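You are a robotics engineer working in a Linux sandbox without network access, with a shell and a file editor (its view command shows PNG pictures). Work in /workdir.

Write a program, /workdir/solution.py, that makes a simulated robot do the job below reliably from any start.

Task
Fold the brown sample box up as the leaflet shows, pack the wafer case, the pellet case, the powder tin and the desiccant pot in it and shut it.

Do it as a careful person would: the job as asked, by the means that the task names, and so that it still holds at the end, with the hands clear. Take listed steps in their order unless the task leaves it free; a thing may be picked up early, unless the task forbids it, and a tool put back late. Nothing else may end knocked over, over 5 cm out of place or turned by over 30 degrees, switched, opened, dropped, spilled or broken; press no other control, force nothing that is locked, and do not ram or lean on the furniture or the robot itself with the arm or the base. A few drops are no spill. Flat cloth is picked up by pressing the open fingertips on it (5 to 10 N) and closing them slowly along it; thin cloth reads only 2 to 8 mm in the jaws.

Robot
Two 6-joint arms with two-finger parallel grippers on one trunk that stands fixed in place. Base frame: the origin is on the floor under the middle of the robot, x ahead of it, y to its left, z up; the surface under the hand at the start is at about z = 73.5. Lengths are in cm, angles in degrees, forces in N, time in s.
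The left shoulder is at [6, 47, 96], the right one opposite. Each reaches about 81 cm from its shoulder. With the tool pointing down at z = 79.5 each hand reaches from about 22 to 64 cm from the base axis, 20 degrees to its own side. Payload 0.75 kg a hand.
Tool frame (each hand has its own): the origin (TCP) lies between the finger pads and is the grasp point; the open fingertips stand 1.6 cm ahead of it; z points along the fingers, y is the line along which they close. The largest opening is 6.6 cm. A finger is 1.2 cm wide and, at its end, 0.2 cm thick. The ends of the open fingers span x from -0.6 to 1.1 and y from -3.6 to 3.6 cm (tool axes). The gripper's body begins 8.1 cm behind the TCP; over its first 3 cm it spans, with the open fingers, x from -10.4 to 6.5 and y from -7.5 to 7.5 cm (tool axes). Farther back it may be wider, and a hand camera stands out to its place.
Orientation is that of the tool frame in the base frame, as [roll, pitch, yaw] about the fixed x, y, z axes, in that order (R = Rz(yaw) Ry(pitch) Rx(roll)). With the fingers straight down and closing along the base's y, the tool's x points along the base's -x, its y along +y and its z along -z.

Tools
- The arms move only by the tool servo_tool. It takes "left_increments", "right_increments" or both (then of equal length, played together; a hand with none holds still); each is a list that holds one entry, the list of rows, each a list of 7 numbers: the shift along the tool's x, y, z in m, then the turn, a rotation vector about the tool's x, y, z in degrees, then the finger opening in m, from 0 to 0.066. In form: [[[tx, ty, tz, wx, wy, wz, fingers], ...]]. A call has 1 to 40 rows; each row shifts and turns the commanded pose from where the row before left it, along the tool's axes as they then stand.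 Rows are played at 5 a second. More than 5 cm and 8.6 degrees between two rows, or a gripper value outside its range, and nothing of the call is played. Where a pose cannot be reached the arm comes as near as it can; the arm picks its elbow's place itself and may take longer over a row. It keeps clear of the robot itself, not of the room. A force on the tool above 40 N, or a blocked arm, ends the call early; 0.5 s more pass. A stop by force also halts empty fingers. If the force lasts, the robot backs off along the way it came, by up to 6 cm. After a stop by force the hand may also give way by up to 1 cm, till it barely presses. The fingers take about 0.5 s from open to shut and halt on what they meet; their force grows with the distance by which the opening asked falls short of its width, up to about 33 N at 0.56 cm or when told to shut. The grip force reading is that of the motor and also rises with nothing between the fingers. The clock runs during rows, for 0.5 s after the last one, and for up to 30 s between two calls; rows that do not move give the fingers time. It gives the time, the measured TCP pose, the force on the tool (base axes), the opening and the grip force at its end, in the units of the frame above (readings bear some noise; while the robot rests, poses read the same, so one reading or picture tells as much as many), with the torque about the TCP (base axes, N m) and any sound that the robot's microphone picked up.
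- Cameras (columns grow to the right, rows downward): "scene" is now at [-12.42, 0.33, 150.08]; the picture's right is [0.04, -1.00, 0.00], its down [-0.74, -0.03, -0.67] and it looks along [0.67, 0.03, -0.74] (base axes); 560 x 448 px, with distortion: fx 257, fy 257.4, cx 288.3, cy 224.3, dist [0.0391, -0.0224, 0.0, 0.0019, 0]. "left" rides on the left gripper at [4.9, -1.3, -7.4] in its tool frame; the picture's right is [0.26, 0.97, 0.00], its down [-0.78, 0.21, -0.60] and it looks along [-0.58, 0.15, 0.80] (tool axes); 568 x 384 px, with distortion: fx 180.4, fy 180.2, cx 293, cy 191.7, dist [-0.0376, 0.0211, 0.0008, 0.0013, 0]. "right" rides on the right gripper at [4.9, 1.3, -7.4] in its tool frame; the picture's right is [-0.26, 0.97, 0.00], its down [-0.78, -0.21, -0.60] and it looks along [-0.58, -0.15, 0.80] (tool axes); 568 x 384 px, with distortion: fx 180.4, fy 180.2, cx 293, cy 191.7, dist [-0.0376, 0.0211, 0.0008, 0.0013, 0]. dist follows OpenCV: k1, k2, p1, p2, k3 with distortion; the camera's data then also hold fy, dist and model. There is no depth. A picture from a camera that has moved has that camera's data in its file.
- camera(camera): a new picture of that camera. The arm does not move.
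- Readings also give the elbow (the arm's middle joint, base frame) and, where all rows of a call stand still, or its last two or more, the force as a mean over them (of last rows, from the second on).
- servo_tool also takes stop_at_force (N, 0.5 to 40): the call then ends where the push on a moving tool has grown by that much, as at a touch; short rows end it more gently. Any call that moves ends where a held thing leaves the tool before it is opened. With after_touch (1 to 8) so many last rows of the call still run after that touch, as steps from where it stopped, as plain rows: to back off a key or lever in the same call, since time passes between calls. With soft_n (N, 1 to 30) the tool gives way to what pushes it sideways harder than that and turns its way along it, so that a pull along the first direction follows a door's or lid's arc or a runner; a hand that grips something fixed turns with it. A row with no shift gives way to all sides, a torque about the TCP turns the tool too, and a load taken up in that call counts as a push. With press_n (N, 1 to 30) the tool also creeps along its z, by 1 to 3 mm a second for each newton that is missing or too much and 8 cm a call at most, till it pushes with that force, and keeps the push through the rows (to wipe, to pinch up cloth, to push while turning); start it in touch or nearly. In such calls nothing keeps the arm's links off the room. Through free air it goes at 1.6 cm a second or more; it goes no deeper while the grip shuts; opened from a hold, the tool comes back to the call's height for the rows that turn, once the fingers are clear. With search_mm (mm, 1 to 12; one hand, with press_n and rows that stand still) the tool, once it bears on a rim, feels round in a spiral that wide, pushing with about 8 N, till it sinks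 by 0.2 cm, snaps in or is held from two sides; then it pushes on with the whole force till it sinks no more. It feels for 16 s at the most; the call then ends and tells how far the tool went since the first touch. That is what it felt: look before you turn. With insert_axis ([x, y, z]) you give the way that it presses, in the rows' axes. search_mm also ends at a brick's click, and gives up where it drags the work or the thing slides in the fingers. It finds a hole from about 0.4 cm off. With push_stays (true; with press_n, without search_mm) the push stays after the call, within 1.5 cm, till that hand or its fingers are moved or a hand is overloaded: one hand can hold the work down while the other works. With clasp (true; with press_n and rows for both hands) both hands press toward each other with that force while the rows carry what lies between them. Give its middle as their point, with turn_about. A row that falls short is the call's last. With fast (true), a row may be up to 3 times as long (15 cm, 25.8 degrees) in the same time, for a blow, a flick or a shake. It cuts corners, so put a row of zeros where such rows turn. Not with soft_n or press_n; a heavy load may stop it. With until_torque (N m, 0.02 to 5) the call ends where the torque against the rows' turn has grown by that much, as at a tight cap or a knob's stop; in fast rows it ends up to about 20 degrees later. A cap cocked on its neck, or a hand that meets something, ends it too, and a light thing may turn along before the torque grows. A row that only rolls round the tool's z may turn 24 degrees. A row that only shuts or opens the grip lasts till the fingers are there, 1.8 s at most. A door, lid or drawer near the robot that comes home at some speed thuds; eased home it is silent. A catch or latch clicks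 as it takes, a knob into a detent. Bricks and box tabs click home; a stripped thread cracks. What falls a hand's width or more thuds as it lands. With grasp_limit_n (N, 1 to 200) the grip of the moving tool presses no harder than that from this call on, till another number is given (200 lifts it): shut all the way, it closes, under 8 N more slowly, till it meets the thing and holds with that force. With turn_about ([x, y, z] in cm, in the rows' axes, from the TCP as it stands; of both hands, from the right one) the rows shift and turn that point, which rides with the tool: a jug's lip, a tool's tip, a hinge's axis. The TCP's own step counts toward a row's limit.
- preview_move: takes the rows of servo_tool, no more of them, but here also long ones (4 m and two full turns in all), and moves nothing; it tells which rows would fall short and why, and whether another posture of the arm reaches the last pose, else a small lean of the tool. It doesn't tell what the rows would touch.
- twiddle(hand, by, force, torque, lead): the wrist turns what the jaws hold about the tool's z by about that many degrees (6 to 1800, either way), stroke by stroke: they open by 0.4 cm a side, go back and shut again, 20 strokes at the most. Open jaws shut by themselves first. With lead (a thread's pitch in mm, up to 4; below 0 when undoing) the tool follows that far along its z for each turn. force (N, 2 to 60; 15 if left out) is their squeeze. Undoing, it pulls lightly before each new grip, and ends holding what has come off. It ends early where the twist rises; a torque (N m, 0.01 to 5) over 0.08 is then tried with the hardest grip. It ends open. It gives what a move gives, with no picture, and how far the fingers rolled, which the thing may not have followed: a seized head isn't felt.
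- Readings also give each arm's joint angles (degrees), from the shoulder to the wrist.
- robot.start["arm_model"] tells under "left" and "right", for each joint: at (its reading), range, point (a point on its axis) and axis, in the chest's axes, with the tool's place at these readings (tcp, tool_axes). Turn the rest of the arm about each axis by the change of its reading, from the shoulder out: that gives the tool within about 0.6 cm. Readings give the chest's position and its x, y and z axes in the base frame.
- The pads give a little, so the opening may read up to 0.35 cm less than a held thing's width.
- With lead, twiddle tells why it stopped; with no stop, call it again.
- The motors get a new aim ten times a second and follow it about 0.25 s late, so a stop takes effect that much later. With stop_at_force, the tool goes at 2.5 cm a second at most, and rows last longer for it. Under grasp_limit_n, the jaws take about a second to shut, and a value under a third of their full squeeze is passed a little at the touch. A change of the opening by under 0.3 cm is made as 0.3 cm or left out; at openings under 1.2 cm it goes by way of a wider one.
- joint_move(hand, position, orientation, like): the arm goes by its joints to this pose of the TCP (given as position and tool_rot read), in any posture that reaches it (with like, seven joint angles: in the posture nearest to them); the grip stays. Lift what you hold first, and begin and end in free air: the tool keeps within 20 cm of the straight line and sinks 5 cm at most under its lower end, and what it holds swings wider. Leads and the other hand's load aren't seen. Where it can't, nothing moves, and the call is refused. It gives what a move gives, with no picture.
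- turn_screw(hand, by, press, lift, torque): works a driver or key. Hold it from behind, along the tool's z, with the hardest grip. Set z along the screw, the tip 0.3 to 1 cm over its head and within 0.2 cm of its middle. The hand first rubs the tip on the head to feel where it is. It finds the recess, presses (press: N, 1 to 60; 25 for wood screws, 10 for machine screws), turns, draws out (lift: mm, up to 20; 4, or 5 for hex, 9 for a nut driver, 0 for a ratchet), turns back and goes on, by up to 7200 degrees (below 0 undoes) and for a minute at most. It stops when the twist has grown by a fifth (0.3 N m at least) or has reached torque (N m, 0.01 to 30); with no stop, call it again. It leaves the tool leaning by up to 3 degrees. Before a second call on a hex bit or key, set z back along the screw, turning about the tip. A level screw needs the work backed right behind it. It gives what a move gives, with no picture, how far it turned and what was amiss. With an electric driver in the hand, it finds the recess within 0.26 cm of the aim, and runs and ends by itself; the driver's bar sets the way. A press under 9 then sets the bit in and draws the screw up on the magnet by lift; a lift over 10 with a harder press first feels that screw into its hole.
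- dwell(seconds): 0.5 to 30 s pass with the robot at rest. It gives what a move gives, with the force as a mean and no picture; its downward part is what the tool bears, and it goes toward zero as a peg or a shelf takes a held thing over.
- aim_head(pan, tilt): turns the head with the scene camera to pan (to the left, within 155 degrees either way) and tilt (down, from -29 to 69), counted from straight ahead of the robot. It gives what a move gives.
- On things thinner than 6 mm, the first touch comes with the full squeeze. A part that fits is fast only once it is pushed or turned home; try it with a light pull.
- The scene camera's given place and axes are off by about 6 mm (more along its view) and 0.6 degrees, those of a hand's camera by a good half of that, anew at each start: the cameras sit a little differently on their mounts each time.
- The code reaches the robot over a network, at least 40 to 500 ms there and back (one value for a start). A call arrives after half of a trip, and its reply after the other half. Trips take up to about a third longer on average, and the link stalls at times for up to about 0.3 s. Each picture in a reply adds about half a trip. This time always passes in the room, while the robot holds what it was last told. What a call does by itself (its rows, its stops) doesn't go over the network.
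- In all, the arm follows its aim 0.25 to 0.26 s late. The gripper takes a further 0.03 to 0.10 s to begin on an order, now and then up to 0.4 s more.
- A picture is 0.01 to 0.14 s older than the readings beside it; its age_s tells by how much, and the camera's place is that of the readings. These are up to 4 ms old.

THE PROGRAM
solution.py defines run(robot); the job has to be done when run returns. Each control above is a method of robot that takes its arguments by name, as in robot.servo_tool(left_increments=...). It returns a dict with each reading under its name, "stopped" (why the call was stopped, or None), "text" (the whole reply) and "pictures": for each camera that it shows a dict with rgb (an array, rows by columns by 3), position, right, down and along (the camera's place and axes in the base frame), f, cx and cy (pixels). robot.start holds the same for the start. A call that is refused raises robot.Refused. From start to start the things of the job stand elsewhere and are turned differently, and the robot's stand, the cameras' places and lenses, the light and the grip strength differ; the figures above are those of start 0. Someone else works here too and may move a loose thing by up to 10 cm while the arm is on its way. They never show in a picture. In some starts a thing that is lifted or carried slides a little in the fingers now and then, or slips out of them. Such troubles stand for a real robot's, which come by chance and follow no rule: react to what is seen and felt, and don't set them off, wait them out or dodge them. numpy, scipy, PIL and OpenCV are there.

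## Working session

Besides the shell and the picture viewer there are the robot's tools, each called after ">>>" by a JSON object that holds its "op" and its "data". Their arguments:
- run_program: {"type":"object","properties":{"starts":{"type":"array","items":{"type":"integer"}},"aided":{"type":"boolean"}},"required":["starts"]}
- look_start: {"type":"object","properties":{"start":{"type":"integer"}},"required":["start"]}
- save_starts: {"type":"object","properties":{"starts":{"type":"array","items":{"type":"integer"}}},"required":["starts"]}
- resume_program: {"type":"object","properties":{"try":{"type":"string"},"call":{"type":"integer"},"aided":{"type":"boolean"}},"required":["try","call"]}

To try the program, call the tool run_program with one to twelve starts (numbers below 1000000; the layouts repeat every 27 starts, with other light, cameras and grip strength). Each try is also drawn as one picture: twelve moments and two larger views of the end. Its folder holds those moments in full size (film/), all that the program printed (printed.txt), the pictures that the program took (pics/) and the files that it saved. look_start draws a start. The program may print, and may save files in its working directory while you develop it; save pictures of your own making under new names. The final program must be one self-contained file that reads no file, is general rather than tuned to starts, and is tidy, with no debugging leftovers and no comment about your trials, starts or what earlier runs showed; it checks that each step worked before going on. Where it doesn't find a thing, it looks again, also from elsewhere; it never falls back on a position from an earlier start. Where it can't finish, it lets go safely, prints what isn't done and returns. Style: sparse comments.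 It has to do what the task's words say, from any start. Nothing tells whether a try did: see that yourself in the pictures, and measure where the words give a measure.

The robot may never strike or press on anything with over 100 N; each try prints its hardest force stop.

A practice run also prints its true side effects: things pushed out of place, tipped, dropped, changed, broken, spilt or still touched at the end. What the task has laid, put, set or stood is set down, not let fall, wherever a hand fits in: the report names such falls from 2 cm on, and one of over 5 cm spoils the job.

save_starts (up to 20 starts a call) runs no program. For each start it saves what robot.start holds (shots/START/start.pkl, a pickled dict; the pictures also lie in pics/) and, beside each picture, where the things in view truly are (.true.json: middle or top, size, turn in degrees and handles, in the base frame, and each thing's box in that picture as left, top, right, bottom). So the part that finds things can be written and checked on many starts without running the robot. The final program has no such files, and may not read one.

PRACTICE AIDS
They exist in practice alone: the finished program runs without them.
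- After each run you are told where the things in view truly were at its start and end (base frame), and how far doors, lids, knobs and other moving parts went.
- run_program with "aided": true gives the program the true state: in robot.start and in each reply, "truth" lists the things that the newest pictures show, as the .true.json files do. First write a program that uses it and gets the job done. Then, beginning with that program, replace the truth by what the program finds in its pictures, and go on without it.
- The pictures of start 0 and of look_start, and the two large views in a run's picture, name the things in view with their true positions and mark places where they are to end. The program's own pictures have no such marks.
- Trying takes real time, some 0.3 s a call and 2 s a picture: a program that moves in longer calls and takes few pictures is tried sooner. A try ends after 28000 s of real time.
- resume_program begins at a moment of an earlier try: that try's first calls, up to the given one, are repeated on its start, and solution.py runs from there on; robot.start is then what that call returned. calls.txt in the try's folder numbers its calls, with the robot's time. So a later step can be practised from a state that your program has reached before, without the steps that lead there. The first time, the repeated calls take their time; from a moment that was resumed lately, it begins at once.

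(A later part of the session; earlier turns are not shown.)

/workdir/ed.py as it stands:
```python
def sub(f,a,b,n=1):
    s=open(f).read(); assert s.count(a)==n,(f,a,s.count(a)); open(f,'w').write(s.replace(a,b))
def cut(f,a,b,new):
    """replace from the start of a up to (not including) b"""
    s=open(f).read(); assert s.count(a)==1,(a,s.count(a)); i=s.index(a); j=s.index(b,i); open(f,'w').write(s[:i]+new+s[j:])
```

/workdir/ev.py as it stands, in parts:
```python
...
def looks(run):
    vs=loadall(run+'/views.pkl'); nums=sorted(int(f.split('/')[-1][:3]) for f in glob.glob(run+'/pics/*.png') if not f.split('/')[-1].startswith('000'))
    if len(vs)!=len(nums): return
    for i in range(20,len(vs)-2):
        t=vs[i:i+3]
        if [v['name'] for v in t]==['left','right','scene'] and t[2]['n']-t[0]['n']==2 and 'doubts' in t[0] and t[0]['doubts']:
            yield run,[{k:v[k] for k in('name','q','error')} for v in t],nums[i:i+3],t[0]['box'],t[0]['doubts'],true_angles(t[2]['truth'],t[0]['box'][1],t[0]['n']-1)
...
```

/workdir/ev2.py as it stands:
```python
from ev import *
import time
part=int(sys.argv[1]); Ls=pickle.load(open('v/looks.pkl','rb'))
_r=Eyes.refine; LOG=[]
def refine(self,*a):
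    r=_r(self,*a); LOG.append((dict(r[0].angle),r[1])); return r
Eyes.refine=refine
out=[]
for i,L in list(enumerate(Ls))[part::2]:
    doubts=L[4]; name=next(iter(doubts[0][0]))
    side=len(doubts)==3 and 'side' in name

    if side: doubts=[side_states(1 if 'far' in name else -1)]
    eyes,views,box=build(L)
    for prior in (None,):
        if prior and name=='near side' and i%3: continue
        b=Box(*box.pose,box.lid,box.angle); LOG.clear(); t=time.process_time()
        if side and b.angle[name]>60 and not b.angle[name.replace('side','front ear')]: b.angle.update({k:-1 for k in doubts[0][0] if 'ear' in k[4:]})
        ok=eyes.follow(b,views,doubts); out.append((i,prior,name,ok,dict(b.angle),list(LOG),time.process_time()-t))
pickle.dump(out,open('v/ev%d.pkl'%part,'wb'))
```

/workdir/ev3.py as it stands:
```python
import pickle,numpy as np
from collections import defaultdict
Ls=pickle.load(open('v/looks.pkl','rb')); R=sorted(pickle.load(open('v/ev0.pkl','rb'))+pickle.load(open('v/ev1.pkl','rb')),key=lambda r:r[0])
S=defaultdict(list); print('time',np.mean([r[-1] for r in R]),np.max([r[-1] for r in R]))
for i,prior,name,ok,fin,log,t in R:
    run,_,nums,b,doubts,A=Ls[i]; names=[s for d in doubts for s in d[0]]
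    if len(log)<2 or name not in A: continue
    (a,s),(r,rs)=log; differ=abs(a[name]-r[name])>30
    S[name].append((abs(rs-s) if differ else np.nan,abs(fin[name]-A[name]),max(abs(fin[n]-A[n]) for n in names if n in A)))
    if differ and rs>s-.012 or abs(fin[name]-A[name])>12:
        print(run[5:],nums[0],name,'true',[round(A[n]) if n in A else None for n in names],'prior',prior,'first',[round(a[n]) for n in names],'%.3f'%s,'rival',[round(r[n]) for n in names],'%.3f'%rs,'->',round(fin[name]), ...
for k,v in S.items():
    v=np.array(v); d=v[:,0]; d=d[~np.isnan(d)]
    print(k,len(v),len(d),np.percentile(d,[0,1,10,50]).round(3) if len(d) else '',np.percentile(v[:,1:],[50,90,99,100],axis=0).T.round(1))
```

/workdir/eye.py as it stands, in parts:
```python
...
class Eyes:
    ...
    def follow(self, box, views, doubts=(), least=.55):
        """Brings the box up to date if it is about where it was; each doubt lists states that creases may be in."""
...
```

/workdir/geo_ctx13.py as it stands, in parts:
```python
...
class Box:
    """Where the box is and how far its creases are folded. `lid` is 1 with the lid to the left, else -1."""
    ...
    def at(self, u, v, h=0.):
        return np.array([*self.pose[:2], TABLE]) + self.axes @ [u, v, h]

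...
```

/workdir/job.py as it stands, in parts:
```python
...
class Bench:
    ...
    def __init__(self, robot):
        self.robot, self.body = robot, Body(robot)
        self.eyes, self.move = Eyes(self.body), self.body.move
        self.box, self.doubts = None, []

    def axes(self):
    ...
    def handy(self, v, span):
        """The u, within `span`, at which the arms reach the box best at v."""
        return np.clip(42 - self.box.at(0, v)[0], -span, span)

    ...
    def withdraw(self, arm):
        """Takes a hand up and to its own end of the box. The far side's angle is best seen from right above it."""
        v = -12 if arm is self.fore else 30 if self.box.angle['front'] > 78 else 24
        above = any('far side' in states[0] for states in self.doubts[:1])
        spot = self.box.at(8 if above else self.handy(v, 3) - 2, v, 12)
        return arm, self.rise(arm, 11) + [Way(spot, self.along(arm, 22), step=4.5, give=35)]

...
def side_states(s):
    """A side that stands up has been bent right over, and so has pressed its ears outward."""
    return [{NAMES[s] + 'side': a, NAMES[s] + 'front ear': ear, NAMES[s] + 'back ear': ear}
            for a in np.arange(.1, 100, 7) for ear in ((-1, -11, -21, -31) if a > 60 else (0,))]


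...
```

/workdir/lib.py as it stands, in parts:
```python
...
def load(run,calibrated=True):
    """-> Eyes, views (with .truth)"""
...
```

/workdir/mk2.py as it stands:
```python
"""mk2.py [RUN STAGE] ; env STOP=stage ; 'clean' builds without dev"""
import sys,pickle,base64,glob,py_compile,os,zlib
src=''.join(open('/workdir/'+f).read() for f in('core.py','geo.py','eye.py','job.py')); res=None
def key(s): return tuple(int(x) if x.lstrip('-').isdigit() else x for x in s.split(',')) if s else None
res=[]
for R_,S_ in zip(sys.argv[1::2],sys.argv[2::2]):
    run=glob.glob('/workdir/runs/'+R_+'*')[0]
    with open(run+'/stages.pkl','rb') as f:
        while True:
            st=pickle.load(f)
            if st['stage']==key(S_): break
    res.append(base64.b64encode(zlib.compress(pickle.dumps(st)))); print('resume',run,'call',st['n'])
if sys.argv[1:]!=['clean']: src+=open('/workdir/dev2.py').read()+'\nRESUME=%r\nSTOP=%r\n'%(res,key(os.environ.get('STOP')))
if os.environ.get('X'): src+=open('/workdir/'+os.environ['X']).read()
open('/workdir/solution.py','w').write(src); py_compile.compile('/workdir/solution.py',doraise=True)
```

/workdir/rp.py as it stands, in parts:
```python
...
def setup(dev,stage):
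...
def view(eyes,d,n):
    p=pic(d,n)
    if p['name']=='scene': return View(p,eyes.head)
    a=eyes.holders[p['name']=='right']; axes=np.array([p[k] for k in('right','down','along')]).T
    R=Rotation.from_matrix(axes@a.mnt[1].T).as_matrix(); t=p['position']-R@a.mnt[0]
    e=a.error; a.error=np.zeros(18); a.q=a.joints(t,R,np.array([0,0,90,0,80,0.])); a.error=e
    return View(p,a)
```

```bash
cd /workdir && python3 - <<'E'
from ed import *
sub('job.py','''        """Takes a hand up and to its own end of the box. The far side's angle is best seen from right above it."""
        v = -12 if arm is self.fore else 30 if self.box.angle['front'] > 78 else 24
        above = any('far side' in states[0] for states in self.doubts[:1])
        spot = self.box.at(8 if above else self.handy(v, 3) - 2, v, 12)
''','''        """Takes a hand up and to its own end of the box. A raised far side is best seen from right above it."""
        v = -12 if arm is self.fore else 30 if self.box.angle['front'] > 78 else 24
        above = self.doubts and 'far side' in self.doubts[0][0] and (self.box.angle['far side'] > 7 or self.tries)
        spot = self.box.at(8 if above else self.handy(v, 3) - 2, v, 12)
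''')
sub('job.py',"        self.box, self.doubts = None, []\n","        self.box, self.doubts, self.tries = None, [], 0\n")
E
sed -n '/def tuck_ears/,/def tuck_flap/p' job.py; grep -n "doubts" job.py
```

```text
    def tuck_ears(self):
        """Bends the back ears square, now that the sides are firm, to make way for the back wall."""
        self.doubts = []
        if not self.box.angle['back']:
            self.shift('packing')
        self.lean_on_ridge()
        for s in 1, -1:
            self.fold_ear(self.aft, s, 173)
        self.part()
        self.look()
        return True

    def on_lid(self, back, lid, tilt, gap, r, force, clear=0., step=1.2):
        """The lower fingertip on the outer face of the lid, r from its crease."""
        V, R, a = self.axes()[1], self.along(self.aft, tilt), back + lid
        return Way(self.box.on('lid', [-2, 12.4 + r, -.25 - clear], back=back, lid=lid), R, gap,
                   force * (cos(a) * UP - sin(a) * V), step=step, point=finger(R, V, gap))

    def lift_lid(self):
        """Lifts the lid by its near wing, so that it stays off the table."""
        arm, V = self.aft, self.axes()[1]

        def spot(a):
            return self.box.on('near wing', [-9.4, 21.5, 0], back=.78 * a, lid=.22 * a, **{'near wing': 93})
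        lift = [Way(spot(a), self.across(arm, 10 - a / 2, 4), push=1.5 * UP, step=1) for a in (10, 25, 40, 52)]
        self.move((arm, [Way(spot(0) + 8 * UP, self.across(arm, 10, 4), 3), Way(spot(0), step=1.5),
                         Way(gap=0, rows=4), Way(rows=2), *lift]), grasp_limit_n=8)
        self.move((arm, [Way(spot(22), self.across(arm, 0, 4), step=1.5), Way(gap=3, rows=2),
                         Way(spot(22) + 7 * UP - 2 * V), Way(self.box.at(0, 31, 15), self.along(arm, 30))]))

    def take_lid(self):
        """Ways that get the raised end of the lid between the aft hand's fingers, and push it half way up."""
        back, lid = self.box.angle['back'], self.box.angle['lid']
        return ([self.on_lid(back, lid, 40, 6.6, r, 0, 1, 2.5) for r in (22, 12.8)] +
                [self.on_lid(a, 9, 42, 6.6, 12.6, 1) for a in np.arange(54, back + 6, -15)[::-1]])

    def raise_back(self):
        at, V, fore, aft, push = self.box.at, self.axes()[1], self.fore, self.aft, self.on_lid
        self.doubts = [LID]
        self.move((fore, [Way(at(0, -7.33, 9), self.along(fore, -3), 2.6), Way(at(0, -7.33, 3.6), step=1.5),
                          Way(gap=0, rows=4), Way(rows=2), Way(push=3 * V - 15 * UP, rows=4)]), grasp_limit_n=30)
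        if self.box.angle['back'] + self.box.angle['lid'] < 10:
            self.lift_lid()
            self.look(LID[1])
        if self.box.angle['back'] + self.box.angle['lid'] >= 10:
            self.move((aft, self.take_lid() + [push(73, 13, 42, 6.6, 12.6, 1), push(89, 16, 42, 6.6, 12.6, 1)]),
                      grasp_limit_n=200)
            self.move((aft, [push(68, 12, 40, 6.6, 13, 0, step=2), push(41, 3, 40, 6.6, 13, 0, 1, 2),
                             push(41, 3, 40, 6.6, 22, 0, 1, 2)]))
            self.box.angle.update(LID[4])
        self.move((fore, [Way(rows=2), Way(gap=2.6, rows=2)]))
        self.part()
        return self.look()['back'] > 20

    def astride(self, lid, flap, r, force, gap=None, tilt=None, clear=0., step=1.):
        """One fingertip on the lid, r from its crease, the other on the flap."""
        V = self.axes()[1]
        top = self.box.on('lid', [1.5, 12.4 + r, -.15], back=89, lid=lid)
        span = top - self.box.on('flap', [1.5, 29.5, -.15], back=89, lid=lid, flap=flap)
        gap = np.linalg.norm(span) if gap is None else gap
        R = self.along(self.fore, atan2(span[2], span @ V) if tilt is None else tilt)
        return Way(top + clear * (UP - V / 7), R, gap, force[0] * V - force[1] * UP, step=step, point=finger(R, V, gap))

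    def swing_lid(self):
        """The aft hand swings the lid over and hands it to the fore hand, then stands behind the back wall."""
        at, V, fore, aft, push, pinch = self.box.at, self.axes()[1], self.fore, self.aft, self.on_lid, self.astride
        back, lid = self.box.angle['back'], self.box.angle['lid']
        self.lean_on_ridge()
        if lid < 25:
            self.move((aft, self.take_lid() + [push(70, 12, 46, 6.6, 12.5, 1.5), push(89, 18, 54, 6.6, 12.2, 1.5),
                                               push(90, 38, 57, 6.6, 11.5, 1.5), push(90, 46, 57, 0, 10.5, 1.5)]))
        else:      # a lid that has been down is too limp to take the back wall along
            arc = [push(a, lid, 55, 0, .8, 2) for a in (back, 70, 90)]
            self.move((aft, [push(back, lid, 55, 0, .8, 0, 7, 3), *arc, Way(push=-V - 7 * UP, rows=3)]))
        self.move((fore, [Way(rows=2), Way(at(0, -7.5, 7), step=1), Way(at(0, -11, 8)),
                          Way(at(1.5, -12, 16), self.along(fore, 20)), pinch(55, 73, 12.3, (0, 0), 6.6, 12, 4, 2.5)]))
        if lid < 25:
            self.move((aft, [push(90, 55, 55, 0, 10.3, 1.8)]))
        self.move((fore, [pinch(55, 73, 12.3, (0, 1), 6.6, 12), pinch(64, 73, 12.3, (0, 1.5), 6.6, 12)]))
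        self.move((aft, [push(90, 55, 55, 0, 9 if lid < 25 else 1, 0, 1.5),
                         Way(at(1.5, 11, 9), self.along(aft, 40), step=2), Way(at(1.5, 10, 3.6), step=2),
                         Way(at(1.5, 8.1, 3.6), push=-V, step=.5)]))

    def tuck_flap(self):
21:        self.box, self.doubts, self.tries = None, [], 0
47:        above = self.doubts and 'far side' in self.doubts[0][0] and (self.box.angle['far side'] > 7 or self.tries)
82:            if self.box and self.eyes.follow(self.box, [scene], self.doubts, .8):
84:            found = self.eyes.search(scene, self.box, self.doubts[0] if self.doubts else [])
85:            if self.eyes.follow(found, [scene], self.doubts):
93:        if not self.eyes.follow(self.box, self.eyes.take(*self.eyes.holders), self.doubts):
268:        return self.look(min(self.doubts[0], key=lambda state: abs(state[name] - rest(top - 8))))[name]
272:        self.doubts = [side_states(s)]
280:        self.doubts = [anywhere(name)]
288:        self.doubts = [anywhere('flap')]
318:        self.doubts = [anywhere(side + 'side', 55, 100) for side in NAMES.values()]
319:        self.doubts += [anywhere(name, -36.1, 100) for name in names.values()]
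417:        self.doubts = [FRONT] + [anywhere(side + 'side', 45, 100) for side in NAMES.values()]
458:        self.doubts = []
494:        self.doubts = [LID]
556:        self.doubts, press = [LID], self.astride
753:        self.doubts = []
```

```bash
cd /workdir && sed -i 's/for a in np.arange(.1, 100, 7) for ear/for a in np.arange(.1, 100, 9) for ear/' job.py && sed -i "s/    if side: doubts=\[side_states/    if not side: continue\n    if side: doubts=[side_states/; s/b.angle.update({k:-1 for k in doubts\[0\]\[0\] if 'ear' in k\[4:\]})/b.angle.update({k:(-1 if 'ear' in k[4:] else 81.1) for k in doubts[0][0]})/" ev2.py && export OMP_NUM_THREADS=1 OPENBLAS_NUM_THREADS=1; (python3 ev2.py 0) 2>&1 | tail -4 & python3 ev2.py 1; wait; python3 ev3.py | tail; python3 - <<'E'
import pickle
Ls=pickle.load(open('v/looks.pkl','rb')); R=pickle.load(open('v/ev0.pkl','rb'))+pickle.load(open('v/ev1.pkl','rb'))
for i,prior,name,ok,fin,log,t in R:
    A=Ls[i][5]; p=Ls[i][3][2][name]
    if ok and ((name in A and (fin[name]>7)!=(A[name]>7)) or (p>70)!=(fin[name]>68)): print(Ls[i][0][5:],Ls[i][2][0],name,'prior %.0f'%p,'true',A.get(name),'est %.1f'%fin[name])
E
cat > rp6.py <<'E'
from rp import *
for s,ns in ('199',(145,158,170,182)),('191',(173,190,202,214,226)),('202',(138,151,163,175,187)):
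  dev='runs/061_start'+s; d='runs/060_start'+s
  st,eyes,vs=setup(dev,('fold_side',1)); b=vs[-1]['box']
  for n in ns:
    views=[view(eyes,d,k) for k in(n-2,n-1,n)]; out=[]
    for a,e in (.1,0),(14,0),(81,-1):
        box=Box(*b[0],b[1],b[2]); box.angle.update({'far side':a,'far front ear':e,'far back ear':e})
        eyes.follow(box,views,[side_states(1)]); out.append(round(box.angle['far side']))
    print(s,n,out,end='; ')
E
python3 rp6.py
```

```text
time 0.45779828269461076 0.5426713380000052
042_start54 179 far side true [76, -10, None] prior None first [77, -12, -13] 0.927 rival [16, 0, 0] 0.919 -> 77 True
045_start119 131 far side true [75, -10, None] prior None first [77, -11, -12] 0.943 rival [16, 0, 0] 0.931 -> 77 True
053_start163 89 near side true [0, 0, 0] prior None first [99, -11, -12] 0.114 rival [56, 0, 0] 0.117 -> 0 False
near side 161 104 [0.003 0.046 0.066 0.094] [[ 0.2  2.3  8.8 10.9]
 [ 0.4  2.6  8.8 10.9]]
far side 40 39 [0.008 0.009 0.015 0.027] [[2.  2.9 3.2 3.4]
 [2.2 2.9 3.2 3.4]]
051_start142 77 near side prior 0 true 8.2 est 0.0
051_start158 148 far side prior 78 true 39.6 est 36.2
053_start163 129 near side prior 0 true 10.9 est 0.0
199 145 [13, 13, 13]; 199 158 [77, 77, 77]; 199 170 [83, 83, 83]; 199 182 [83, 83, 83]; 191 173 [4, 4, 4]; 191 190 [16, 15, 16]; 191 202 [78, 78, 78]; 191 214 [78, 78, 78]; 191 226 [78, 78, 78]; 202 138 [15, 15, 15]; 202 151 [77, 77, 77]; 202 163 [85, 85, 85]; 202 175 [85, 85, 85]; 202 187 [85, 85, 85]; 
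```

```bash
cd /workdir && python3 mk2.py && timeout 550 python3 sim2.py 12 2>&1 | tail -3; python3 mk2.py clean && cp solution.py final_v3.py && awk 'length>120' solution.py | wc -l && md5sum solution.py && for f in core geo eye job; do cp $f.py ${f}_ctx14.py; done
```

```text
The box is folded, packed and shut.
END 12 703 129
0
e5171f9eb606361e5dd5a3b63a9b9bfa  solution.py
```

>>> {"op": "run_program", "data": {"starts": [216,218,221,222,224,225,226,228,229,233,237,238]}}

```text
start 216: the program ran to its end; ended at 926 s after 485 calls; force stops 0; side effects: none; picture: runs/063_start216/film.png
truly, at the start (base frame, cm): brown sample box middle [45.7, 13.6, 73.6], turned -169.0 degrees; wafer case middle [57.3, 34.9, 74.4], turned 119.0 degrees; brown sample box inside top [45.8, 13.4, 73.8], turned -169.0 degrees; pellet case middle [50.2, 45.5, 74.4], turned 161.0 degrees; powder tin middle [55.1, -35.3, 74.5], turned -173.0 degrees; desiccant pot middle [42.0, -20.1, 74.5], turned 95.0 degrees; brown sample box inner wall middle [42.7, 28.8, 73.6], turned to 0.0 degrees (shut 90.0, open 0.0); brown sample box wall top middle [43.3, 26.1, 73.6], turned to -0.0 degrees (shut 90.0, open 0.0); brown sample box front wall middle [43.8, 23.4, 73.6], turned to -0.0 degrees (shut 90.0, open 0.0); brown sample box right lid wing middle [40.2, -7.8, 73.6], turned to 0.0 degrees (shut 90.0, open 0.0); brown sample box right front ear middle [33.4, 21.6, 73.6], turned to -0.0 degrees (shut 90.0, open 0.0); brown sample box right back ear middle [37.3, 1.7, 73.6], turned to 0.0 degrees (shut 90.0, open 0.0); brown sample box left front ear middle [54.1, 25.6, 73.6], turned to -0.0 degrees (shut 90.0, open 0.0); brown sample box lid middle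 [49.5, -5.7, 73.6], turned to 0.0 degrees (shut 90.0, open 0.0); brown sample box right side middle [35.4, 11.5, 73.6], turned to -0.0 degrees (shut 90.0, open 0.0); brown sample box back wall middle [47.7, 3.7, 73.6], turned to -0.0 degrees (shut 90.0, open 0.0)
truly, at the end (base frame, cm): brown sample box middle [42.7, 5.0, 73.6], turned 180.0 degrees; column lid middle [56.1, 69.5, 74.5], turned -180.0 degrees; relief valve middle [63.0, 61.5, 75.5], turned -180.0 degrees; brown sample box wall top middle [42.7, 12.3, 78.5], turned to 86.1 degrees (shut 90.0, open 0.0); brown sample box front wall middle [42.7, 12.7, 76.1], turned to 89.4 degrees (shut 90.0, open 0.0); brown sample box inner wall middle [42.7, 12.0, 76.1], turned to 93.1 degrees (shut 90.0, open 0.0); brown sample box lid flap middle [42.7, 11.5, 76.5], turned to 86.8 degrees (shut 90.0, open 0.0)
truly, parts that move: brown sample box inner wall turns from 90 (shut) to 0 (open) degrees: 0 at the start, 0 to 107.3 on the way, 93.1 at the end; brown sample box wall top turns from 90 (shut) to 0 (open) degrees: -0 at the start, -0 to 86.1 on the way, 86.1 at the end; brown sample box front wall turns from 90 (shut) to 0 (open) degrees: -0 at the start, -0.2 to 90.6 on the way, 89.4 at the end; brown sample box right lid wing turns from 90 (shut) to 0 (open) degrees: 0 at the start, 0 to 172 on the way, 89.9 at the end; brown sample box right front ear turns from 90 (shut) to 0 (open) degrees: -0 at the start, -32 to 155.8 on the way, 90 at the end; brown sample box right back ear turns from 90 (shut) to 0 (open) degrees: 0 at the start, -32 to 168.1 on the way, 89.5 at the end; brown sample box left front ear turns from 90 (shut) to 0 (open) degrees: -0 at the start, -22 to 153.9 on the way,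 89.6 at the end; brown sample box lid turns from 90 (shut) to 0 (open) degrees: 0 at the start, -0.2 to 92.8 on the way, 92.7 at the end
The box is folded, packed and shut.

start 218: the program ran to its end; ended at 1121 s after 584 calls; force stops 0; side effects: none; picture: runs/063_start218/film.png
truly, at the start (base frame, cm): brown sample box middle [43.8, -5.5, 73.6], turned -18.0 degrees; wafer case middle [36.6, 26.9, 74.4], turned 81.0 degrees; brown sample box inside top [43.8, -5.3, 73.8], turned -18.0 degrees; pellet case middle [64.6, 32.9, 74.4], turned -102.0 degrees; powder tin middle [35.9, -27.4, 74.5], turned 175.0 degrees; desiccant pot middle [47.0, -27.7, 74.5], turned -68.0 degrees; brown sample box left back ear middle [36.9, 7.3, 73.6], turned to 0.0 degrees (shut 90.0, open 0.0); brown sample box left lid wing middle [40.9, 16.4, 73.6], turned to 0.0 degrees (shut 90.0, open 0.0); brown sample box left side middle [33.7, -2.2, 73.6], turned to -0.0 degrees (shut 90.0, open 0.0); brown sample box back wall middle [46.9, 4.1, 73.6], turned to -0.0 degrees (shut 90.0, open 0.0); brown sample box lid middle [49.9, 13.2, 73.6], turned to 0.0 degrees (shut 90.0, open 0.0); brown sample box left front ear middle [30.6, -12.0, 73.6], turned to -0.0 degrees (shut 90.0, open 0.0); brown sample box lid flap middle [52.7, 21.8, 73.6], turned to 0.0 degrees (shut 90.0, open 0.0); brown sample box front wall middle [40.7, -15.1, 73.6], turned to -0.0 degrees (shut 90.0, open 0.0); brown sample box wall top middle [39.8, -17.7, 73.6], turned to -0.0 degrees (shut 90.0, open 0.0); brown sample box inner wall middle [39.0, -20.2, 73.6], turned to 0.0 degrees (shut 90.0, open 0.0)
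truly, at the end (base frame, cm): brown sample box middle [42.5, -5.1, 73.6], turned -1.0 degrees; brown sample box inside top [42.5, -4.9, 73.8], turned -1.0 degrees; column lid middle [56.1, 64.5, 74.5], turned 180.0 degrees; relief valve middle [63.0, 56.5, 75.5], turned 180.0 degrees; brown sample box wall top middle [42.4, -12.4, 78.4], turned to 91.1 degrees (shut 90.0, open 0.0); brown sample box front wall middle [42.4, -12.8, 76.1], turned to 89.4 degrees (shut 90.0, open 0.0); brown sample box inner wall middle [42.4, -12.1, 76.1], turned to 88.0 degrees (shut 90.0, open 0.0); brown sample box lid flap middle [42.4, -11.6, 76.4], turned to 86.7 degrees (shut 90.0, open 0.0); column lid middle [64.3, 64.5, 74.5], turned 180.0 degrees; brass nut middle [59.0, 72.0, 74.3], turned 180.0 degrees
truly, parts that move: brown sample box left back ear turns from 90 (shut) to 0 (open) degrees: 0 at the start, -30.5 to 167.6 on the way, 89.4 at the end; brown sample box left lid wing turns from 90 (shut) to 0 (open) degrees: 0 at the start, 0 to 172 on the way, 90.1 at the end; brown sample box left side turns from 90 (shut) to 0 (open) degrees: -0 at the start, -0 to 148.6 on the way, 89.4 at the end; brown sample box back wall turns from 90 (shut) to 0 (open) degrees: -0 at the start, -0.2 to 90.5 on the way, 87.4 at the end; brown sample box lid turns from 90 (shut) to 0 (open) degrees: 0 at the start, -0.3 to 93 on the way, 92.9 at the end; brown sample box left front ear turns from 90 (shut) to 0 (open) degrees: -0 at the start, -30.6 to 156.7 on the way, 90 at the end; brown sample box lid flap turns from 90 (shut) to 0 (open) degrees: 0 at the start, 0 to 114.8 on the way, 86.7 at the end; brown sample box front wall turns from 90 (shut) to 0 (open) degrees: -0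 at the start, -0.2 to 90.8 on the way, 89.4 at the end
The box is folded, packed and shut.

start 221: the program ran to its end; ended at 979 s after 510 calls; force stops 0; side effects: none; picture: runs/063_start221/film.png
truly, at the start (base frame, cm): brown sample box middle [46.3, 3.4, 73.6], turned 3.0 degrees; wafer case middle [40.8, 45.2, 74.4], turned -163.0 degrees; brown sample box inside top [46.3, 3.6, 73.8], turned 3.0 degrees; pellet case middle [55.6, 37.8, 74.4], turned 36.0 degrees; powder tin middle [46.0, -20.0, 74.5], turned -151.0 degrees; desiccant pot middle [34.8, -15.5, 74.5], turned 0.0 degrees; brown sample box lid middle [45.5, 23.0, 73.6], turned to 0.0 degrees (shut 90.0, open 0.0); brown sample box left lid wing middle [35.9, 22.9, 73.6], turned to 0.0 degrees (shut 90.0, open 0.0); brown sample box lid flap middle [45.1, 32.1, 73.6], turned to 0.0 degrees (shut 90.0, open 0.0); brown sample box back wall middle [45.9, 13.5, 73.6], turned to -0.0 degrees (shut 90.0, open 0.0); brown sample box left back ear middle [35.4, 12.9, 73.6], turned to 0.0 degrees (shut 90.0, open 0.0); brown sample box right lid wing middle [55.0, 23.7, 73.6], turned to 0.0 degrees (shut 90.0, open 0.0); brown sample box right back ear middle [56.4, 13.9, 73.6], turned to 0.0 degrees (shut 90.0, open 0.0); brown sample box left front ear middle [36.3, -7.3, 73.6], turned to -0.0 degrees (shut 90.0, open 0.0); brown sample box left side middle [35.8, 2.9, 73.6], turned to -0.0 degrees (shut 90.0, open 0.0); brown sample box front wall middle [46.8, -6.7, 73.6], turned to -0.0 degrees (shut 90.0, open 0.0)
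truly, at the end (base frame, cm): brown sample box middle [42.0, -14.5, 73.6], turned -4.0 degrees; wafer case middle [39.4, -9.4, 74.7], turned 86.0 degrees; brown sample box inside top [42.0, -14.3, 73.8], turned -4.0 degrees; pellet case middle [45.2, -9.8, 74.7], turned -95.0 degrees; powder tin middle [38.4, -16.4, 74.8], turned -101.0 degrees; desiccant pot middle [44.7, -17.2, 74.8], turned 35.0 degrees; brown sample box wall top middle [41.5, -21.9, 78.4], turned to 91.8 degrees (shut 90.0, open 0.0); brown sample box front wall middle [41.4, -22.2, 76.1], turned to 89.4 degrees (shut 90.0, open 0.0); brown sample box inner wall middle [41.5, -21.5, 76.1], turned to 87.4 degrees (shut 90.0, open 0.0); brown sample box left side middle [33.8, -13.9, 76.1], turned to 89.4 degrees (shut 90.0, open 0.0); brown sample box lid flap middle [42.4, -8.3, 93.0], turned to -22.4 degrees (shut 90.0, open 0.0); brown sample box left lid wing middle [34.7, -7.5, 84.0], turned to 88.8 degrees (shut 90.0, open 0.0); brown sample box right side middle [50.1, -15.1, 76.1], turned to 89.4 degrees (shut 90.0, open 0.0); column lid middle [56.1, 74.5, 74.5], turned 180.0 degrees; brown sample box lid middle [42.6, -6.2, 84.3], turned to 55.8 degrees (shut 90.0, open 0.0); brown sample box right lid wing middle [50.2, -8.6, 84.0], turned to 88.8 degrees (shut 90.0, open 0.0)
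truly, parts that move: brown sample box lid turns from 90 (shut) to 0 (open) degrees: 0 at the start, -0.2 to 94.1 on the way, 55.8 at the end; brown sample box left lid wing turns from 90 (shut) to 0 (open) degrees: 0 at the start, 0 to 172 on the way, 88.8 at the end; brown sample box lid flap turns from 90 (shut) to 0 (open) degrees: 0 at the start, -73.2 to 105.8 on the way, -22.4 at the end; brown sample box back wall turns from 90 (shut) to 0 (open) degrees: -0 at the start, -0.2 to 90.5 on the way, 52.4 at the end; brown sample box left back ear turns from 90 (shut) to 0 (open) degrees: 0 at the start, -29.5 to 165 on the way, 87.3 at the end; brown sample box right lid wing turns from 90 (shut) to 0 (open) degrees: 0 at the start, 0 to 172 on the way, 88.8 at the end; brown sample box right back ear turns from 90 (shut) to 0 (open) degrees: 0 at the start, -24.4 to 163.1 on the way, 86.7 at the end; brown sample box left front ear turns from 90 (shut) to 0 (open) degrees: -0 at the start, -29.6 to 156.5 on the way, 89.6 at the end
Trying again: the fingers missed the desiccant pot
Not done: shut the lid

start 222: the program ran to its end; ended at 891 s after 453 calls; force stops 0; side effects: none; picture: runs/063_start222/film.png
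truly, at the start (base frame, cm): brown sample box middle [41.0, -0.4, 73.6], turned -25.0 degrees; wafer case middle [32.9, 23.8, 74.4], turned 43.0 degrees; brown sample box inside top [41.0, -0.2, 73.8], turned -25.0 degrees; pellet case middle [38.6, 34.0, 74.4], turned -35.0 degrees; powder tin middle [32.7, -25.9, 74.5], turned 91.0 degrees; desiccant pot middle [55.1, -28.7, 74.5], turned -151.0 degrees; brown sample box wall top middle [35.6, -12.0, 73.6], turned to -0.0 degrees (shut 90.0, open 0.0); brown sample box inner wall middle [34.5, -14.5, 73.6], turned to 0.0 degrees (shut 90.0, open 0.0); brown sample box front wall middle [36.7, -9.5, 73.6], turned to -0.0 degrees (shut 90.0, open 0.0); brown sample box left front ear middle [27.1, -5.3, 73.6], turned to -0.0 degrees (shut 90.0, open 0.0); brown sample box left back ear middle [35.5, 13.1, 73.6], turned to 0.0 degrees (shut 90.0, open 0.0); brown sample box right front ear middle [46.3, -14.1, 73.6], turned to -0.0 degrees (shut 90.0, open 0.0); brown sample box left side middle [31.4, 4.0, 73.6], turned to -0.0 degrees (shut 90.0, open 0.0); brown sample box back wall middle [45.2, 8.8, 73.6], turned to -0.0 degrees (shut 90.0, open 0.0); brown sample box left lid wing middle [40.6, 21.7, 73.6], turned to 0.0 degrees (shut 90.0, open 0.0); brown sample box right side middle [50.6, -4.8, 73.6], turned to -0.0 degrees (shut 90.0, open 0.0)
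truly, at the end (base frame, cm): brown sample box middle [42.8, -4.8, 73.6], turned 1.0 degrees; brown sample box inside top [42.8, -4.7, 73.8], turned 1.0 degrees; column lid middle [56.1, 69.5, 74.5], turned 180.0 degrees; relief valve middle [63.0, 61.5, 75.5], turned 180.0 degrees; brown sample box wall top middle [42.9, -12.2, 78.4], turned to 92.0 degrees (shut 90.0, open 0.0); brown sample box front wall middle [42.9, -12.5, 76.1], turned to 89.4 degrees (shut 90.0, open 0.0); brown sample box inner wall middle [42.9, -11.8, 76.1], turned to 87.3 degrees (shut 90.0, open 0.0)
truly, parts that move: brown sample box wall top turns from 90 (shut) to 0 (open) degrees: -0 at the start, -0 to 92 on the way, 92 at the end; brown sample box inner wall turns from 90 (shut) to 0 (open) degrees: 0 at the start, 0 to 108 on the way, 87.3 at the end; brown sample box front wall turns from 90 (shut) to 0 (open) degrees: -0 at the start, -0.2 to 91.2 on the way, 89.4 at the end; brown sample box left front ear turns from 90 (shut) to 0 (open) degrees: -0 at the start, -30.4 to 154.5 on the way, 90 at the end; brown sample box left back ear turns from 90 (shut) to 0 (open) degrees: 0 at the start, -30.4 to 166.8 on the way, 89.4 at the end; brown sample box right front ear turns from 90 (shut) to 0 (open) degrees: -0 at the start, -22.9 to 154.5 on the way, 89.6 at the end; brown sample box left side turns from 90 (shut) to 0 (open) degrees: -0 at the start, -0 to 148.5 on the way, 89.7 at the end; brown sample box back wall turns from 90 (shut) to 0 (open) degrees: -0 at the start, -0.1 to 90.5 on the way, 87.5 at the end
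Trying again: the fingers missed the powder tin
The box is folded, packed and shut.

start 224: the program ran to its end; ended at 984 s after 501 calls; force stops 0; side effects: none; picture: runs/063_start224/film.png
truly, at the start (base frame, cm): brown sample box middle [47.3, -5.3, 73.6], turned 19.0 degrees; wafer case middle [41.0, 32.7, 74.4], turned -100.0 degrees; brown sample box inside top [47.2, -5.1, 73.8], turned 19.0 degrees; pellet case middle [60.1, 23.1, 74.4], turned -85.0 degrees; powder tin middle [66.5, -29.8, 74.5], turned -101.0 degrees; desiccant pot middle [57.3, -26.7, 74.5], turned 106.0 degrees; brown sample box lid flap middle [37.7, 21.8, 73.6], turned to 0.0 degrees (shut 90.0, open 0.0); brown sample box lid middle [40.7, 13.2, 73.6], turned to 0.0 degrees (shut 90.0, open 0.0); brown sample box left lid wing middle [31.6, 10.4, 73.6], turned to 0.0 degrees (shut 90.0, open 0.0); brown sample box right lid wing middle [49.6, 16.7, 73.6], turned to 0.0 degrees (shut 90.0, open 0.0); brown sample box back wall middle [43.9, 4.2, 73.6], turned to -0.0 degrees (shut 90.0, open 0.0); brown sample box left back ear middle [34.0, 0.7, 73.6], turned to 0.0 degrees (shut 90.0, open 0.0); brown sample box right back ear middle [53.9, 7.7, 73.6], turned to 0.0 degrees (shut 90.0, open 0.0); brown sample box left front ear middle [40.7, -18.4, 73.6], turned to -0.0 degrees (shut 90.0, open 0.0); brown sample box left side middle [37.3, -8.8, 73.6], turned to -0.0 degrees (shut 90.0, open 0.0); brown sample box front wall middle [50.6, -14.8, 73.6], turned to -0.0 degrees (shut 90.0, open 0.0)
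truly, at the end (base frame, cm): brown sample box middle [42.6, -5.4, 73.6], turned 2.0 degrees; brown sample box inside top [42.6, -5.2, 73.8], turned 2.0 degrees; column lid middle [56.1, 59.5, 74.5], turned 180.0 degrees; relief valve middle [63.0, 51.5, 75.5], turned 180.0 degrees; brass nut middle [59.0, 67.0, 74.3], turned 180.0 degrees; brown sample box wall top middle [42.8, -12.7, 78.4], turned to 90.8 degrees (shut 90.0, open 0.0); column lid middle [64.3, 59.5, 74.5], turned 180.0 degrees; brown sample box front wall middle [42.8, -13.1, 76.1], turned to 89.4 degrees (shut 90.0, open 0.0); brown sample box inner wall middle [42.8, -12.4, 76.1], turned to 89.3 degrees (shut 90.0, open 0.0); brown sample box lid flap middle [42.8, -11.9, 76.4], turned to 85.5 degrees (shut 90.0, open 0.0)
truly, parts that move: brown sample box lid flap turns from 90 (shut) to 0 (open) degrees: 0 at the start, 0 to 113.7 on the way, 85.5 at the end; brown sample box lid turns from 90 (shut) to 0 (open) degrees: 0 at the start, -0.2 to 93.1 on the way, 93.1 at the end; brown sample box left lid wing turns from 90 (shut) to 0 (open) degrees: 0 at the start, 0 to 172 on the way, 90.5 at the end; brown sample box right lid wing turns from 90 (shut) to 0 (open) degrees: 0 at the start, 0 to 172 on the way, 90.4 at the end; brown sample box back wall turns from 90 (shut) to 0 (open) degrees: -0 at the start, -0.2 to 90.5 on the way, 87.4 at the end; brown sample box left back ear turns from 90 (shut) to 0 (open) degrees: 0 at the start, -28.7 to 169 on the way, 89.4 at the end; brown sample box right back ear turns from 90 (shut) to 0 (open) degrees: 0 at the start, -18.6 to 162.6 on the way, 89.4 at the end; brown sample box left front ear turns from 90 (shut) to 0 (open) degrees: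 -0 at the start, -28.7 to 155.9 on the way, 90 at the end
The box is folded, packed and shut.

start 225: the program ran to its end; ended at 912 s after 399 calls; force stops 0; side effects: none; picture: runs/063_start225/film.png
truly, at the start (base frame, cm): brown sample box middle [44.6, 5.6, 73.6], turned 26.0 degrees; wafer case middle [53.9, 34.7, 74.4], turned 31.0 degrees; brown sample box inside top [44.6, 5.8, 73.8], turned 26.0 degrees; pellet case middle [52.7, 45.8, 74.4], turned 144.0 degrees; powder tin middle [36.1, -23.9, 74.5], turned 118.0 degrees; desiccant pot middle [33.2, -17.1, 74.5], turned 176.0 degrees; brown sample box lid middle [36.0, 23.3, 73.6], turned to -0.0 degrees (shut 90.0, open 0.0); brown sample box back wall middle [40.2, 14.7, 73.6], turned to -0.0 degrees (shut 90.0, open 0.0); brown sample box right lid wing middle [44.5, 27.7, 73.6], turned to 0.0 degrees (shut 90.0, open 0.0); brown sample box right back ear middle [49.7, 19.3, 73.6], turned to 0.0 degrees (shut 90.0, open 0.0); brown sample box left lid wing middle [27.3, 19.4, 73.6], turned to 0.0 degrees (shut 90.0, open 0.0); brown sample box lid flap middle [32.0, 31.4, 73.6], turned to 0.0 degrees (shut 90.0, open 0.0); brown sample box left back ear middle [30.8, 10.0, 73.6], turned to 0.0 degrees (shut 90.0, open 0.0); brown sample box left side middle [35.1, 1.0, 73.6], turned to 0.0 degrees (shut 90.0, open 0.0); brown sample box left front ear middle [39.6, -8.2, 73.6], turned to -0.0 degrees (shut 90.0, open 0.0); brown sample box right side middle [54.1, 10.3, 73.6], turned to -0.0 degrees (shut 90.0, open 0.0)
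truly, at the end (base frame, cm): brown sample box middle [42.6, -4.6, 73.6], turned 0.0 degrees; brown sample box inside top [42.6, -4.4, 73.8], turned 0.0 degrees; brown sample box wall top middle [42.6, -12.0, 78.4], turned to 92.7 degrees (shut 90.0, open 0.0); brown sample box front wall middle [42.6, -12.3, 76.1], turned to 89.4 degrees (shut 90.0, open 0.0); relief valve middle [63.0, 66.5, 75.5], turned -180.0 degrees; brown sample box inner wall middle [42.6, -11.6, 76.1], turned to 86.4 degrees (shut 90.0, open 0.0); column lid middle [56.1, 74.5, 74.5], turned -180.0 degrees
truly, parts that move: brown sample box lid turns from 90 (shut) to 0 (open) degrees: -0 at the start, -0.2 to 95.1 on the way, 95.1 at the end; brown sample box back wall turns from 90 (shut) to 0 (open) degrees: -0 at the start, -0.2 to 90.5 on the way, 87.5 at the end; brown sample box right lid wing turns from 90 (shut) to 0 (open) degrees: 0 at the start, 0 to 172 on the way, 91 at the end; brown sample box right back ear turns from 90 (shut) to 0 (open) degrees: 0 at the start, -22.6 to 169.7 on the way, 89.4 at the end; brown sample box left lid wing turns from 90 (shut) to 0 (open) degrees: 0 at the start, 0 to 172 on the way, 90.9 at the end; brown sample box lid flap turns from 90 (shut) to 0 (open) degrees: 0 at the start, 0 to 114 on the way, 84.5 at the end; brown sample box left back ear turns from 90 (shut) to 0 (open) degrees: 0 at the start, -24.2 to 166.8 on the way, 89.4 at the end; brown sample box left side turns from 90 (shut) to 0 (open) degrees: 0 at the start, 0 to 146.3 on the way, 89.7 at the end
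The box is folded, packed and shut.

start 226: the program ran to its end; ended at 880 s after 404 calls; force stops 0; side effects: none; picture: runs/063_start226/film.png
truly, at the start (base frame, cm): brown sample box middle [48.3, -6.6, 73.6], turned 1.0 degrees; wafer case middle [42.9, 32.0, 74.4], turned -160.0 degrees; brown sample box inside top [48.3, -6.5, 73.8], turned 1.0 degrees; pellet case middle [57.0, 41.1, 74.4], turned -23.0 degrees; powder tin middle [52.6, -29.8, 74.5], turned -125.0 degrees; desiccant pot middle [44.6, -43.2, 74.5], turned -157.0 degrees; brown sample box left front ear middle [38.0, -17.1, 73.6], turned to -0.0 degrees (shut 90.0, open 0.0); brown sample box left lid wing middle [38.3, 13.1, 73.6], turned to 0.0 degrees (shut 90.0, open 0.0); brown sample box wall top middle [48.6, -19.5, 73.6], turned to -0.0 degrees (shut 90.0, open 0.0); brown sample box inner wall middle [48.7, -22.2, 73.6], turned to 0.0 degrees (shut 90.0, open 0.0); brown sample box front wall middle [48.5, -16.7, 73.6], turned to -0.0 degrees (shut 90.0, open 0.0); brown sample box left back ear middle [37.5, 3.1, 73.6], turned to 0.0 degrees (shut 90.0, open 0.0); brown sample box left side middle [37.7, -6.9, 73.6], turned to -0.0 degrees (shut 90.0, open 0.0); brown sample box lid middle [47.8, 13.0, 73.6], turned to 0.0 degrees (shut 90.0, open 0.0); brown sample box back wall middle [48.1, 3.4, 73.6], turned to -0.0 degrees (shut 90.0, open 0.0); brown sample box lid flap middle [47.6, 22.1, 73.6], turned to 0.0 degrees (shut 90.0, open 0.0)
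truly, at the end (base frame, cm): brown sample box middle [41.8, -4.9, 73.6], turned -1.0 degrees; brown sample box inside top [41.8, -4.8, 73.8], turned -1.0 degrees; column lid middle [56.1, 64.5, 74.5], turned 180.0 degrees; relief valve middle [63.0, 56.5, 75.5], turned 180.0 degrees; brown sample box wall top middle [41.6, -12.3, 78.4], turned to 92.4 degrees (shut 90.0, open 0.0); brown sample box front wall middle [41.6, -12.6, 76.1], turned to 89.5 degrees (shut 90.0, open 0.0); brown sample box inner wall middle [41.6, -11.9, 76.1], turned to 88.0 degrees (shut 90.0, open 0.0); column lid middle [64.3, 64.5, 74.5], turned 180.0 degrees
truly, parts that move: brown sample box left front ear turns from 90 (shut) to 0 (open) degrees: -0 at the start, -30.3 to 156.9 on the way, 90 at the end; brown sample box left lid wing turns from 90 (shut) to 0 (open) degrees: 0 at the start, 0 to 172 on the way, 90.3 at the end; brown sample box wall top turns from 90 (shut) to 0 (open) degrees: -0 at the start, -0 to 95.2 on the way, 92.4 at the end; brown sample box inner wall turns from 90 (shut) to 0 (open) degrees: 0 at the start, 0 to 108.6 on the way, 88 at the end; brown sample box front wall turns from 90 (shut) to 0 (open) degrees: -0 at the start, -0.2 to 90.8 on the way, 89.5 at the end; brown sample box left back ear turns from 90 (shut) to 0 (open) degrees: 0 at the start, -30.3 to 167.9 on the way, 89.4 at the end; brown sample box left side turns from 90 (shut) to 0 (open) degrees: -0 at the start, -0 to 148.6 on the way, 89.5 at the end; brown sample box lid turns from 90 (shut) to 0 (open) degrees: 0 at the start, -0.6 to 94.2 on the way, 94.2 at the end
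The box is folded, packed and shut.

start 228: the program ran to its end; ended at 826 s after 443 calls; force stops 0; side effects: none; picture: runs/063_start228/film.png
truly, at the start (base frame, cm): brown sample box middle [51.0, 2.3, 73.6], turned -7.0 degrees; wafer case middle [39.4, 34.0, 74.4], turned -35.0 degrees; brown sample box inside top [51.0, 2.5, 73.8], turned -7.0 degrees; pellet case middle [47.2, 39.7, 74.4], turned 147.0 degrees; powder tin middle [46.0, -33.7, 74.5], turned 106.0 degrees; desiccant pot middle [59.3, -25.0, 74.5], turned 70.0 degrees; brown sample box left lid wing middle [44.0, 23.3, 73.6], turned to 0.0 degrees (shut 90.0, open 0.0); brown sample box left front ear middle [39.3, -6.5, 73.6], turned to -0.0 degrees (shut 90.0, open 0.0); brown sample box left back ear middle [41.8, 13.6, 73.6], turned to 0.0 degrees (shut 90.0, open 0.0); brown sample box lid middle [53.4, 21.8, 73.6], turned to 0.0 degrees (shut 90.0, open 0.0); brown sample box left side middle [40.5, 3.6, 73.6], turned to -0.0 degrees (shut 90.0, open 0.0); brown sample box lid flap middle [54.6, 30.8, 73.6], turned to 0.0 degrees (shut 90.0, open 0.0); brown sample box back wall middle [52.3, 12.3, 73.6], turned to -0.0 degrees (shut 90.0, open 0.0); brown sample box wall top middle [49.4, -10.4, 73.6], turned to -0.0 degrees (shut 90.0, open 0.0); brown sample box front wall middle [49.8, -7.7, 73.6], turned to -0.0 degrees (shut 90.0, open 0.0); brown sample box inner wall middle [49.1, -13.1, 73.6], turned to 0.0 degrees (shut 90.0, open 0.0)
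truly, at the end (base frame, cm): brown sample box middle [41.7, -5.4, 73.6], turned 0.0 degrees; brown sample box inside top [41.7, -5.2, 73.8], turned 0.0 degrees; brown sample box wall top middle [41.7, -12.7, 78.5], turned to 90.0 degrees (shut 90.0, open 0.0); brown sample box front wall middle [41.7, -13.0, 76.1], turned to 89.5 degrees (shut 90.0, open 0.0); brown sample box inner wall middle [41.7, -12.4, 76.1], turned to 90.5 degrees (shut 90.0, open 0.0); brown sample box lid flap middle [41.7, -11.9, 76.1], turned to 84.2 degrees (shut 90.0, open 0.0); column lid middle [61.1, 69.5, 74.5], turned 180.0 degrees; relief valve middle [68.0, 61.5, 75.5], turned 180.0 degrees
truly, parts that move: brown sample box left lid wing turns from 90 (shut) to 0 (open) degrees: 0 at the start, 0 to 172 on the way, 89.7 at the end; brown sample box left front ear turns from 90 (shut) to 0 (open) degrees: -0 at the start, -30.4 to 152.2 on the way, 90 at the end; brown sample box left back ear turns from 90 (shut) to 0 (open) degrees: 0 at the start, -30.3 to 166.6 on the way, 89.4 at the end; brown sample box lid turns from 90 (shut) to 0 (open) degrees: 0 at the start, -0.2 to 94.1 on the way, 94 at the end; brown sample box left side turns from 90 (shut) to 0 (open) degrees: -0 at the start, -0 to 148.5 on the way, 90.2 at the end; brown sample box lid flap turns from 90 (shut) to 0 (open) degrees: 0 at the start, 0 to 112.3 on the way, 84.2 at the end; brown sample box back wall turns from 90 (shut) to 0 (open) degrees: -0 at the start, -0.2 to 90.5 on the way, 87.5 at the end; brown sample box wall top turns from 90 (shut) to 0 (open) degrees: -0 at the start, -0 to 90.1 on the way, 90 at the end
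The box is folded, packed and shut.

start 229: the program ran to its end; ended at 841 s after 420 calls; force stops 0; side effects: none; picture: runs/063_start229/film.png
truly, at the start (base frame, cm): brown sample box middle [46.6, -7.5, 73.6], turned -7.0 degrees; wafer case middle [46.3, 40.3, 74.4], turned 0.0 degrees; brown sample box inside top [46.6, -7.4, 73.8], turned -7.0 degrees; pellet case middle [43.0, 28.5, 74.4], turned -108.0 degrees; powder tin middle [54.2, -33.8, 74.5], turned -36.0 degrees; desiccant pot middle [36.8, -27.8, 74.5], turned -119.0 degrees; brown sample box left front ear middle [34.9, -16.4, 73.6], turned to -0.0 degrees (shut 90.0, open 0.0); brown sample box left lid wing middle [39.6, 13.4, 73.6], turned to 0.0 degrees (shut 90.0, open 0.0); brown sample box left back ear middle [37.4, 3.7, 73.6], turned to 0.0 degrees (shut 90.0, open 0.0); brown sample box left side middle [36.1, -6.2, 73.6], turned to -0.0 degrees (shut 90.0, open 0.0); brown sample box front wall middle [45.4, -17.5, 73.6], turned to -0.0 degrees (shut 90.0, open 0.0); brown sample box lid middle [49.0, 12.0, 73.6], turned to 0.0 degrees (shut 90.0, open 0.0); brown sample box wall top middle [45.0, -20.2, 73.6], turned to -0.0 degrees (shut 90.0, open 0.0); brown sample box back wall middle [47.8, 2.5, 73.6], turned to -0.0 degrees (shut 90.0, open 0.0); brown sample box inner wall middle [44.7, -22.9, 73.6], turned to 0.0 degrees (shut 90.0, open 0.0); brown sample box lid flap middle [50.1, 21.0, 73.6], turned to 0.0 degrees (shut 90.0, open 0.0)
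truly, at the end (base frame, cm): brown sample box middle [42.4, -5.4, 73.6], turned -2.0 degrees; brown sample box inside top [42.4, -5.3, 73.8], turned -2.0 degrees; column lid middle [56.1, 59.5, 74.5], turned 180.0 degrees; relief valve middle [63.0, 51.5, 75.5], turned 180.0 degrees; brass nut middle [59.0, 67.0, 74.3], turned 180.0 degrees; brown sample box wall top middle [42.1, -12.8, 78.5], turned to 89.4 degrees (shut 90.0, open 0.0); column lid middle [64.3, 59.5, 74.5], turned 180.0 degrees; brown sample box front wall middle [42.1, -13.1, 76.1], turned to 89.4 degrees (shut 90.0, open 0.0); brown sample box inner wall middle [42.1, -12.5, 76.1], turned to 91.1 degrees (shut 90.0, open 0.0); brown sample box lid flap middle [42.1, -12.0, 76.2], turned to 84.5 degrees (shut 90.0, open 0.0); pressure gauge middle [71.0, 51.5, 75.3], turned 180.0 degrees
truly, parts that move: brown sample box left front ear turns from 90 (shut) to 0 (open) degrees: -0 at the start, -30.2 to 156.7 on the way, 90 at the end; brown sample box left lid wing turns from 90 (shut) to 0 (open) degrees: 0 at the start, 0 to 172 on the way, 89.5 at the end; brown sample box left back ear turns from 90 (shut) to 0 (open) degrees: 0 at the start, -30.2 to 166.9 on the way, 89.5 at the end; brown sample box left side turns from 90 (shut) to 0 (open) degrees: -0 at the start, -0 to 148.4 on the way, 89.4 at the end; brown sample box front wall turns from 90 (shut) to 0 (open) degrees: -0 at the start, -0.2 to 90.6 on the way, 89.4 at the end; brown sample box lid turns from 90 (shut) to 0 (open) degrees: 0 at the start, -0.2 to 93.8 on the way, 93.8 at the end; brown sample box wall top turns from 90 (shut) to 0 (open) degrees: -0 at the start, -0 to 89.4 on the way, 89.4 at the end; brown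 sample box back wall turns from 90 (shut) to 0 (open) degrees: -0 at the start, -0.2 to 90.5 on the way, 87.4 at the end
Trying again: the fingers missed the desiccant pot
The box is folded, packed and shut.

start 233: the program ran to its end; ended at 954 s after 444 calls; force stops 0; side effects: none; picture: runs/063_start233/film.png
truly, at the start (base frame, cm): brown sample box middle [45.5, -12.0, 73.6], turned 7.0 degrees; wafer case middle [38.5, 26.4, 74.4], turned 24.0 degrees; brown sample box inside top [45.5, -11.9, 73.8], turned 7.0 degrees; pellet case middle [62.8, 17.5, 74.4], turned -180.0 degrees; powder tin middle [57.6, -37.8, 74.5], turned 74.0 degrees; desiccant pot middle [44.8, -33.8, 74.5], turned -76.0 degrees; brown sample box left front ear middle [36.2, -23.4, 73.6], turned to -0.0 degrees (shut 90.0, open 0.0); brown sample box left side middle [35.0, -13.3, 73.6], turned to -0.0 degrees (shut 90.0, open 0.0); brown sample box front wall middle [46.6, -22.0, 73.6], turned to -0.0 degrees (shut 90.0, open 0.0); brown sample box wall top middle [47.0, -24.8, 73.6], turned to -0.0 degrees (shut 90.0, open 0.0); brown sample box inner wall middle [47.3, -27.4, 73.6], turned to 0.0 degrees (shut 90.0, open 0.0); brown sample box left back ear middle [33.8, -3.3, 73.6], turned to 0.0 degrees (shut 90.0, open 0.0); brown sample box back wall middle [44.3, -2.0, 73.6], turned to -0.0 degrees (shut 90.0, open 0.0); brown sample box right front ear middle [57.1, -21.0, 73.6], turned to -0.0 degrees (shut 90.0, open 0.0); brown sample box right side middle [56.0, -10.8, 73.6], turned to -0.0 degrees (shut 90.0, open 0.0); brown sample box left lid wing middle [33.7, 6.7, 73.6], turned to 0.0 degrees (shut 90.0, open 0.0)
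truly, at the end (base frame, cm): brown sample box middle [42.5, -5.3, 73.6], turned -1.0 degrees; brown sample box inside top [42.5, -5.2, 73.8], turned -1.0 degrees; column lid middle [56.1, 59.5, 74.5], turned 180.0 degrees; relief valve middle [63.0, 51.5, 75.5], turned 180.0 degrees; brass nut middle [59.0, 67.0, 74.3], turned 180.0 degrees; brown sample box wall top middle [42.4, -12.7, 78.4], turned to 90.7 degrees (shut 90.0, open 0.0); column lid middle [64.3, 59.5, 74.5], turned 180.0 degrees; brown sample box front wall middle [42.3, -13.0, 76.1], turned to 89.4 degrees (shut 90.0, open 0.0); brown sample box inner wall middle [42.4, -12.3, 76.1], turned to 88.5 degrees (shut 90.0, open 0.0); pressure gauge middle [71.0, 51.5, 75.3], turned 180.0 degrees
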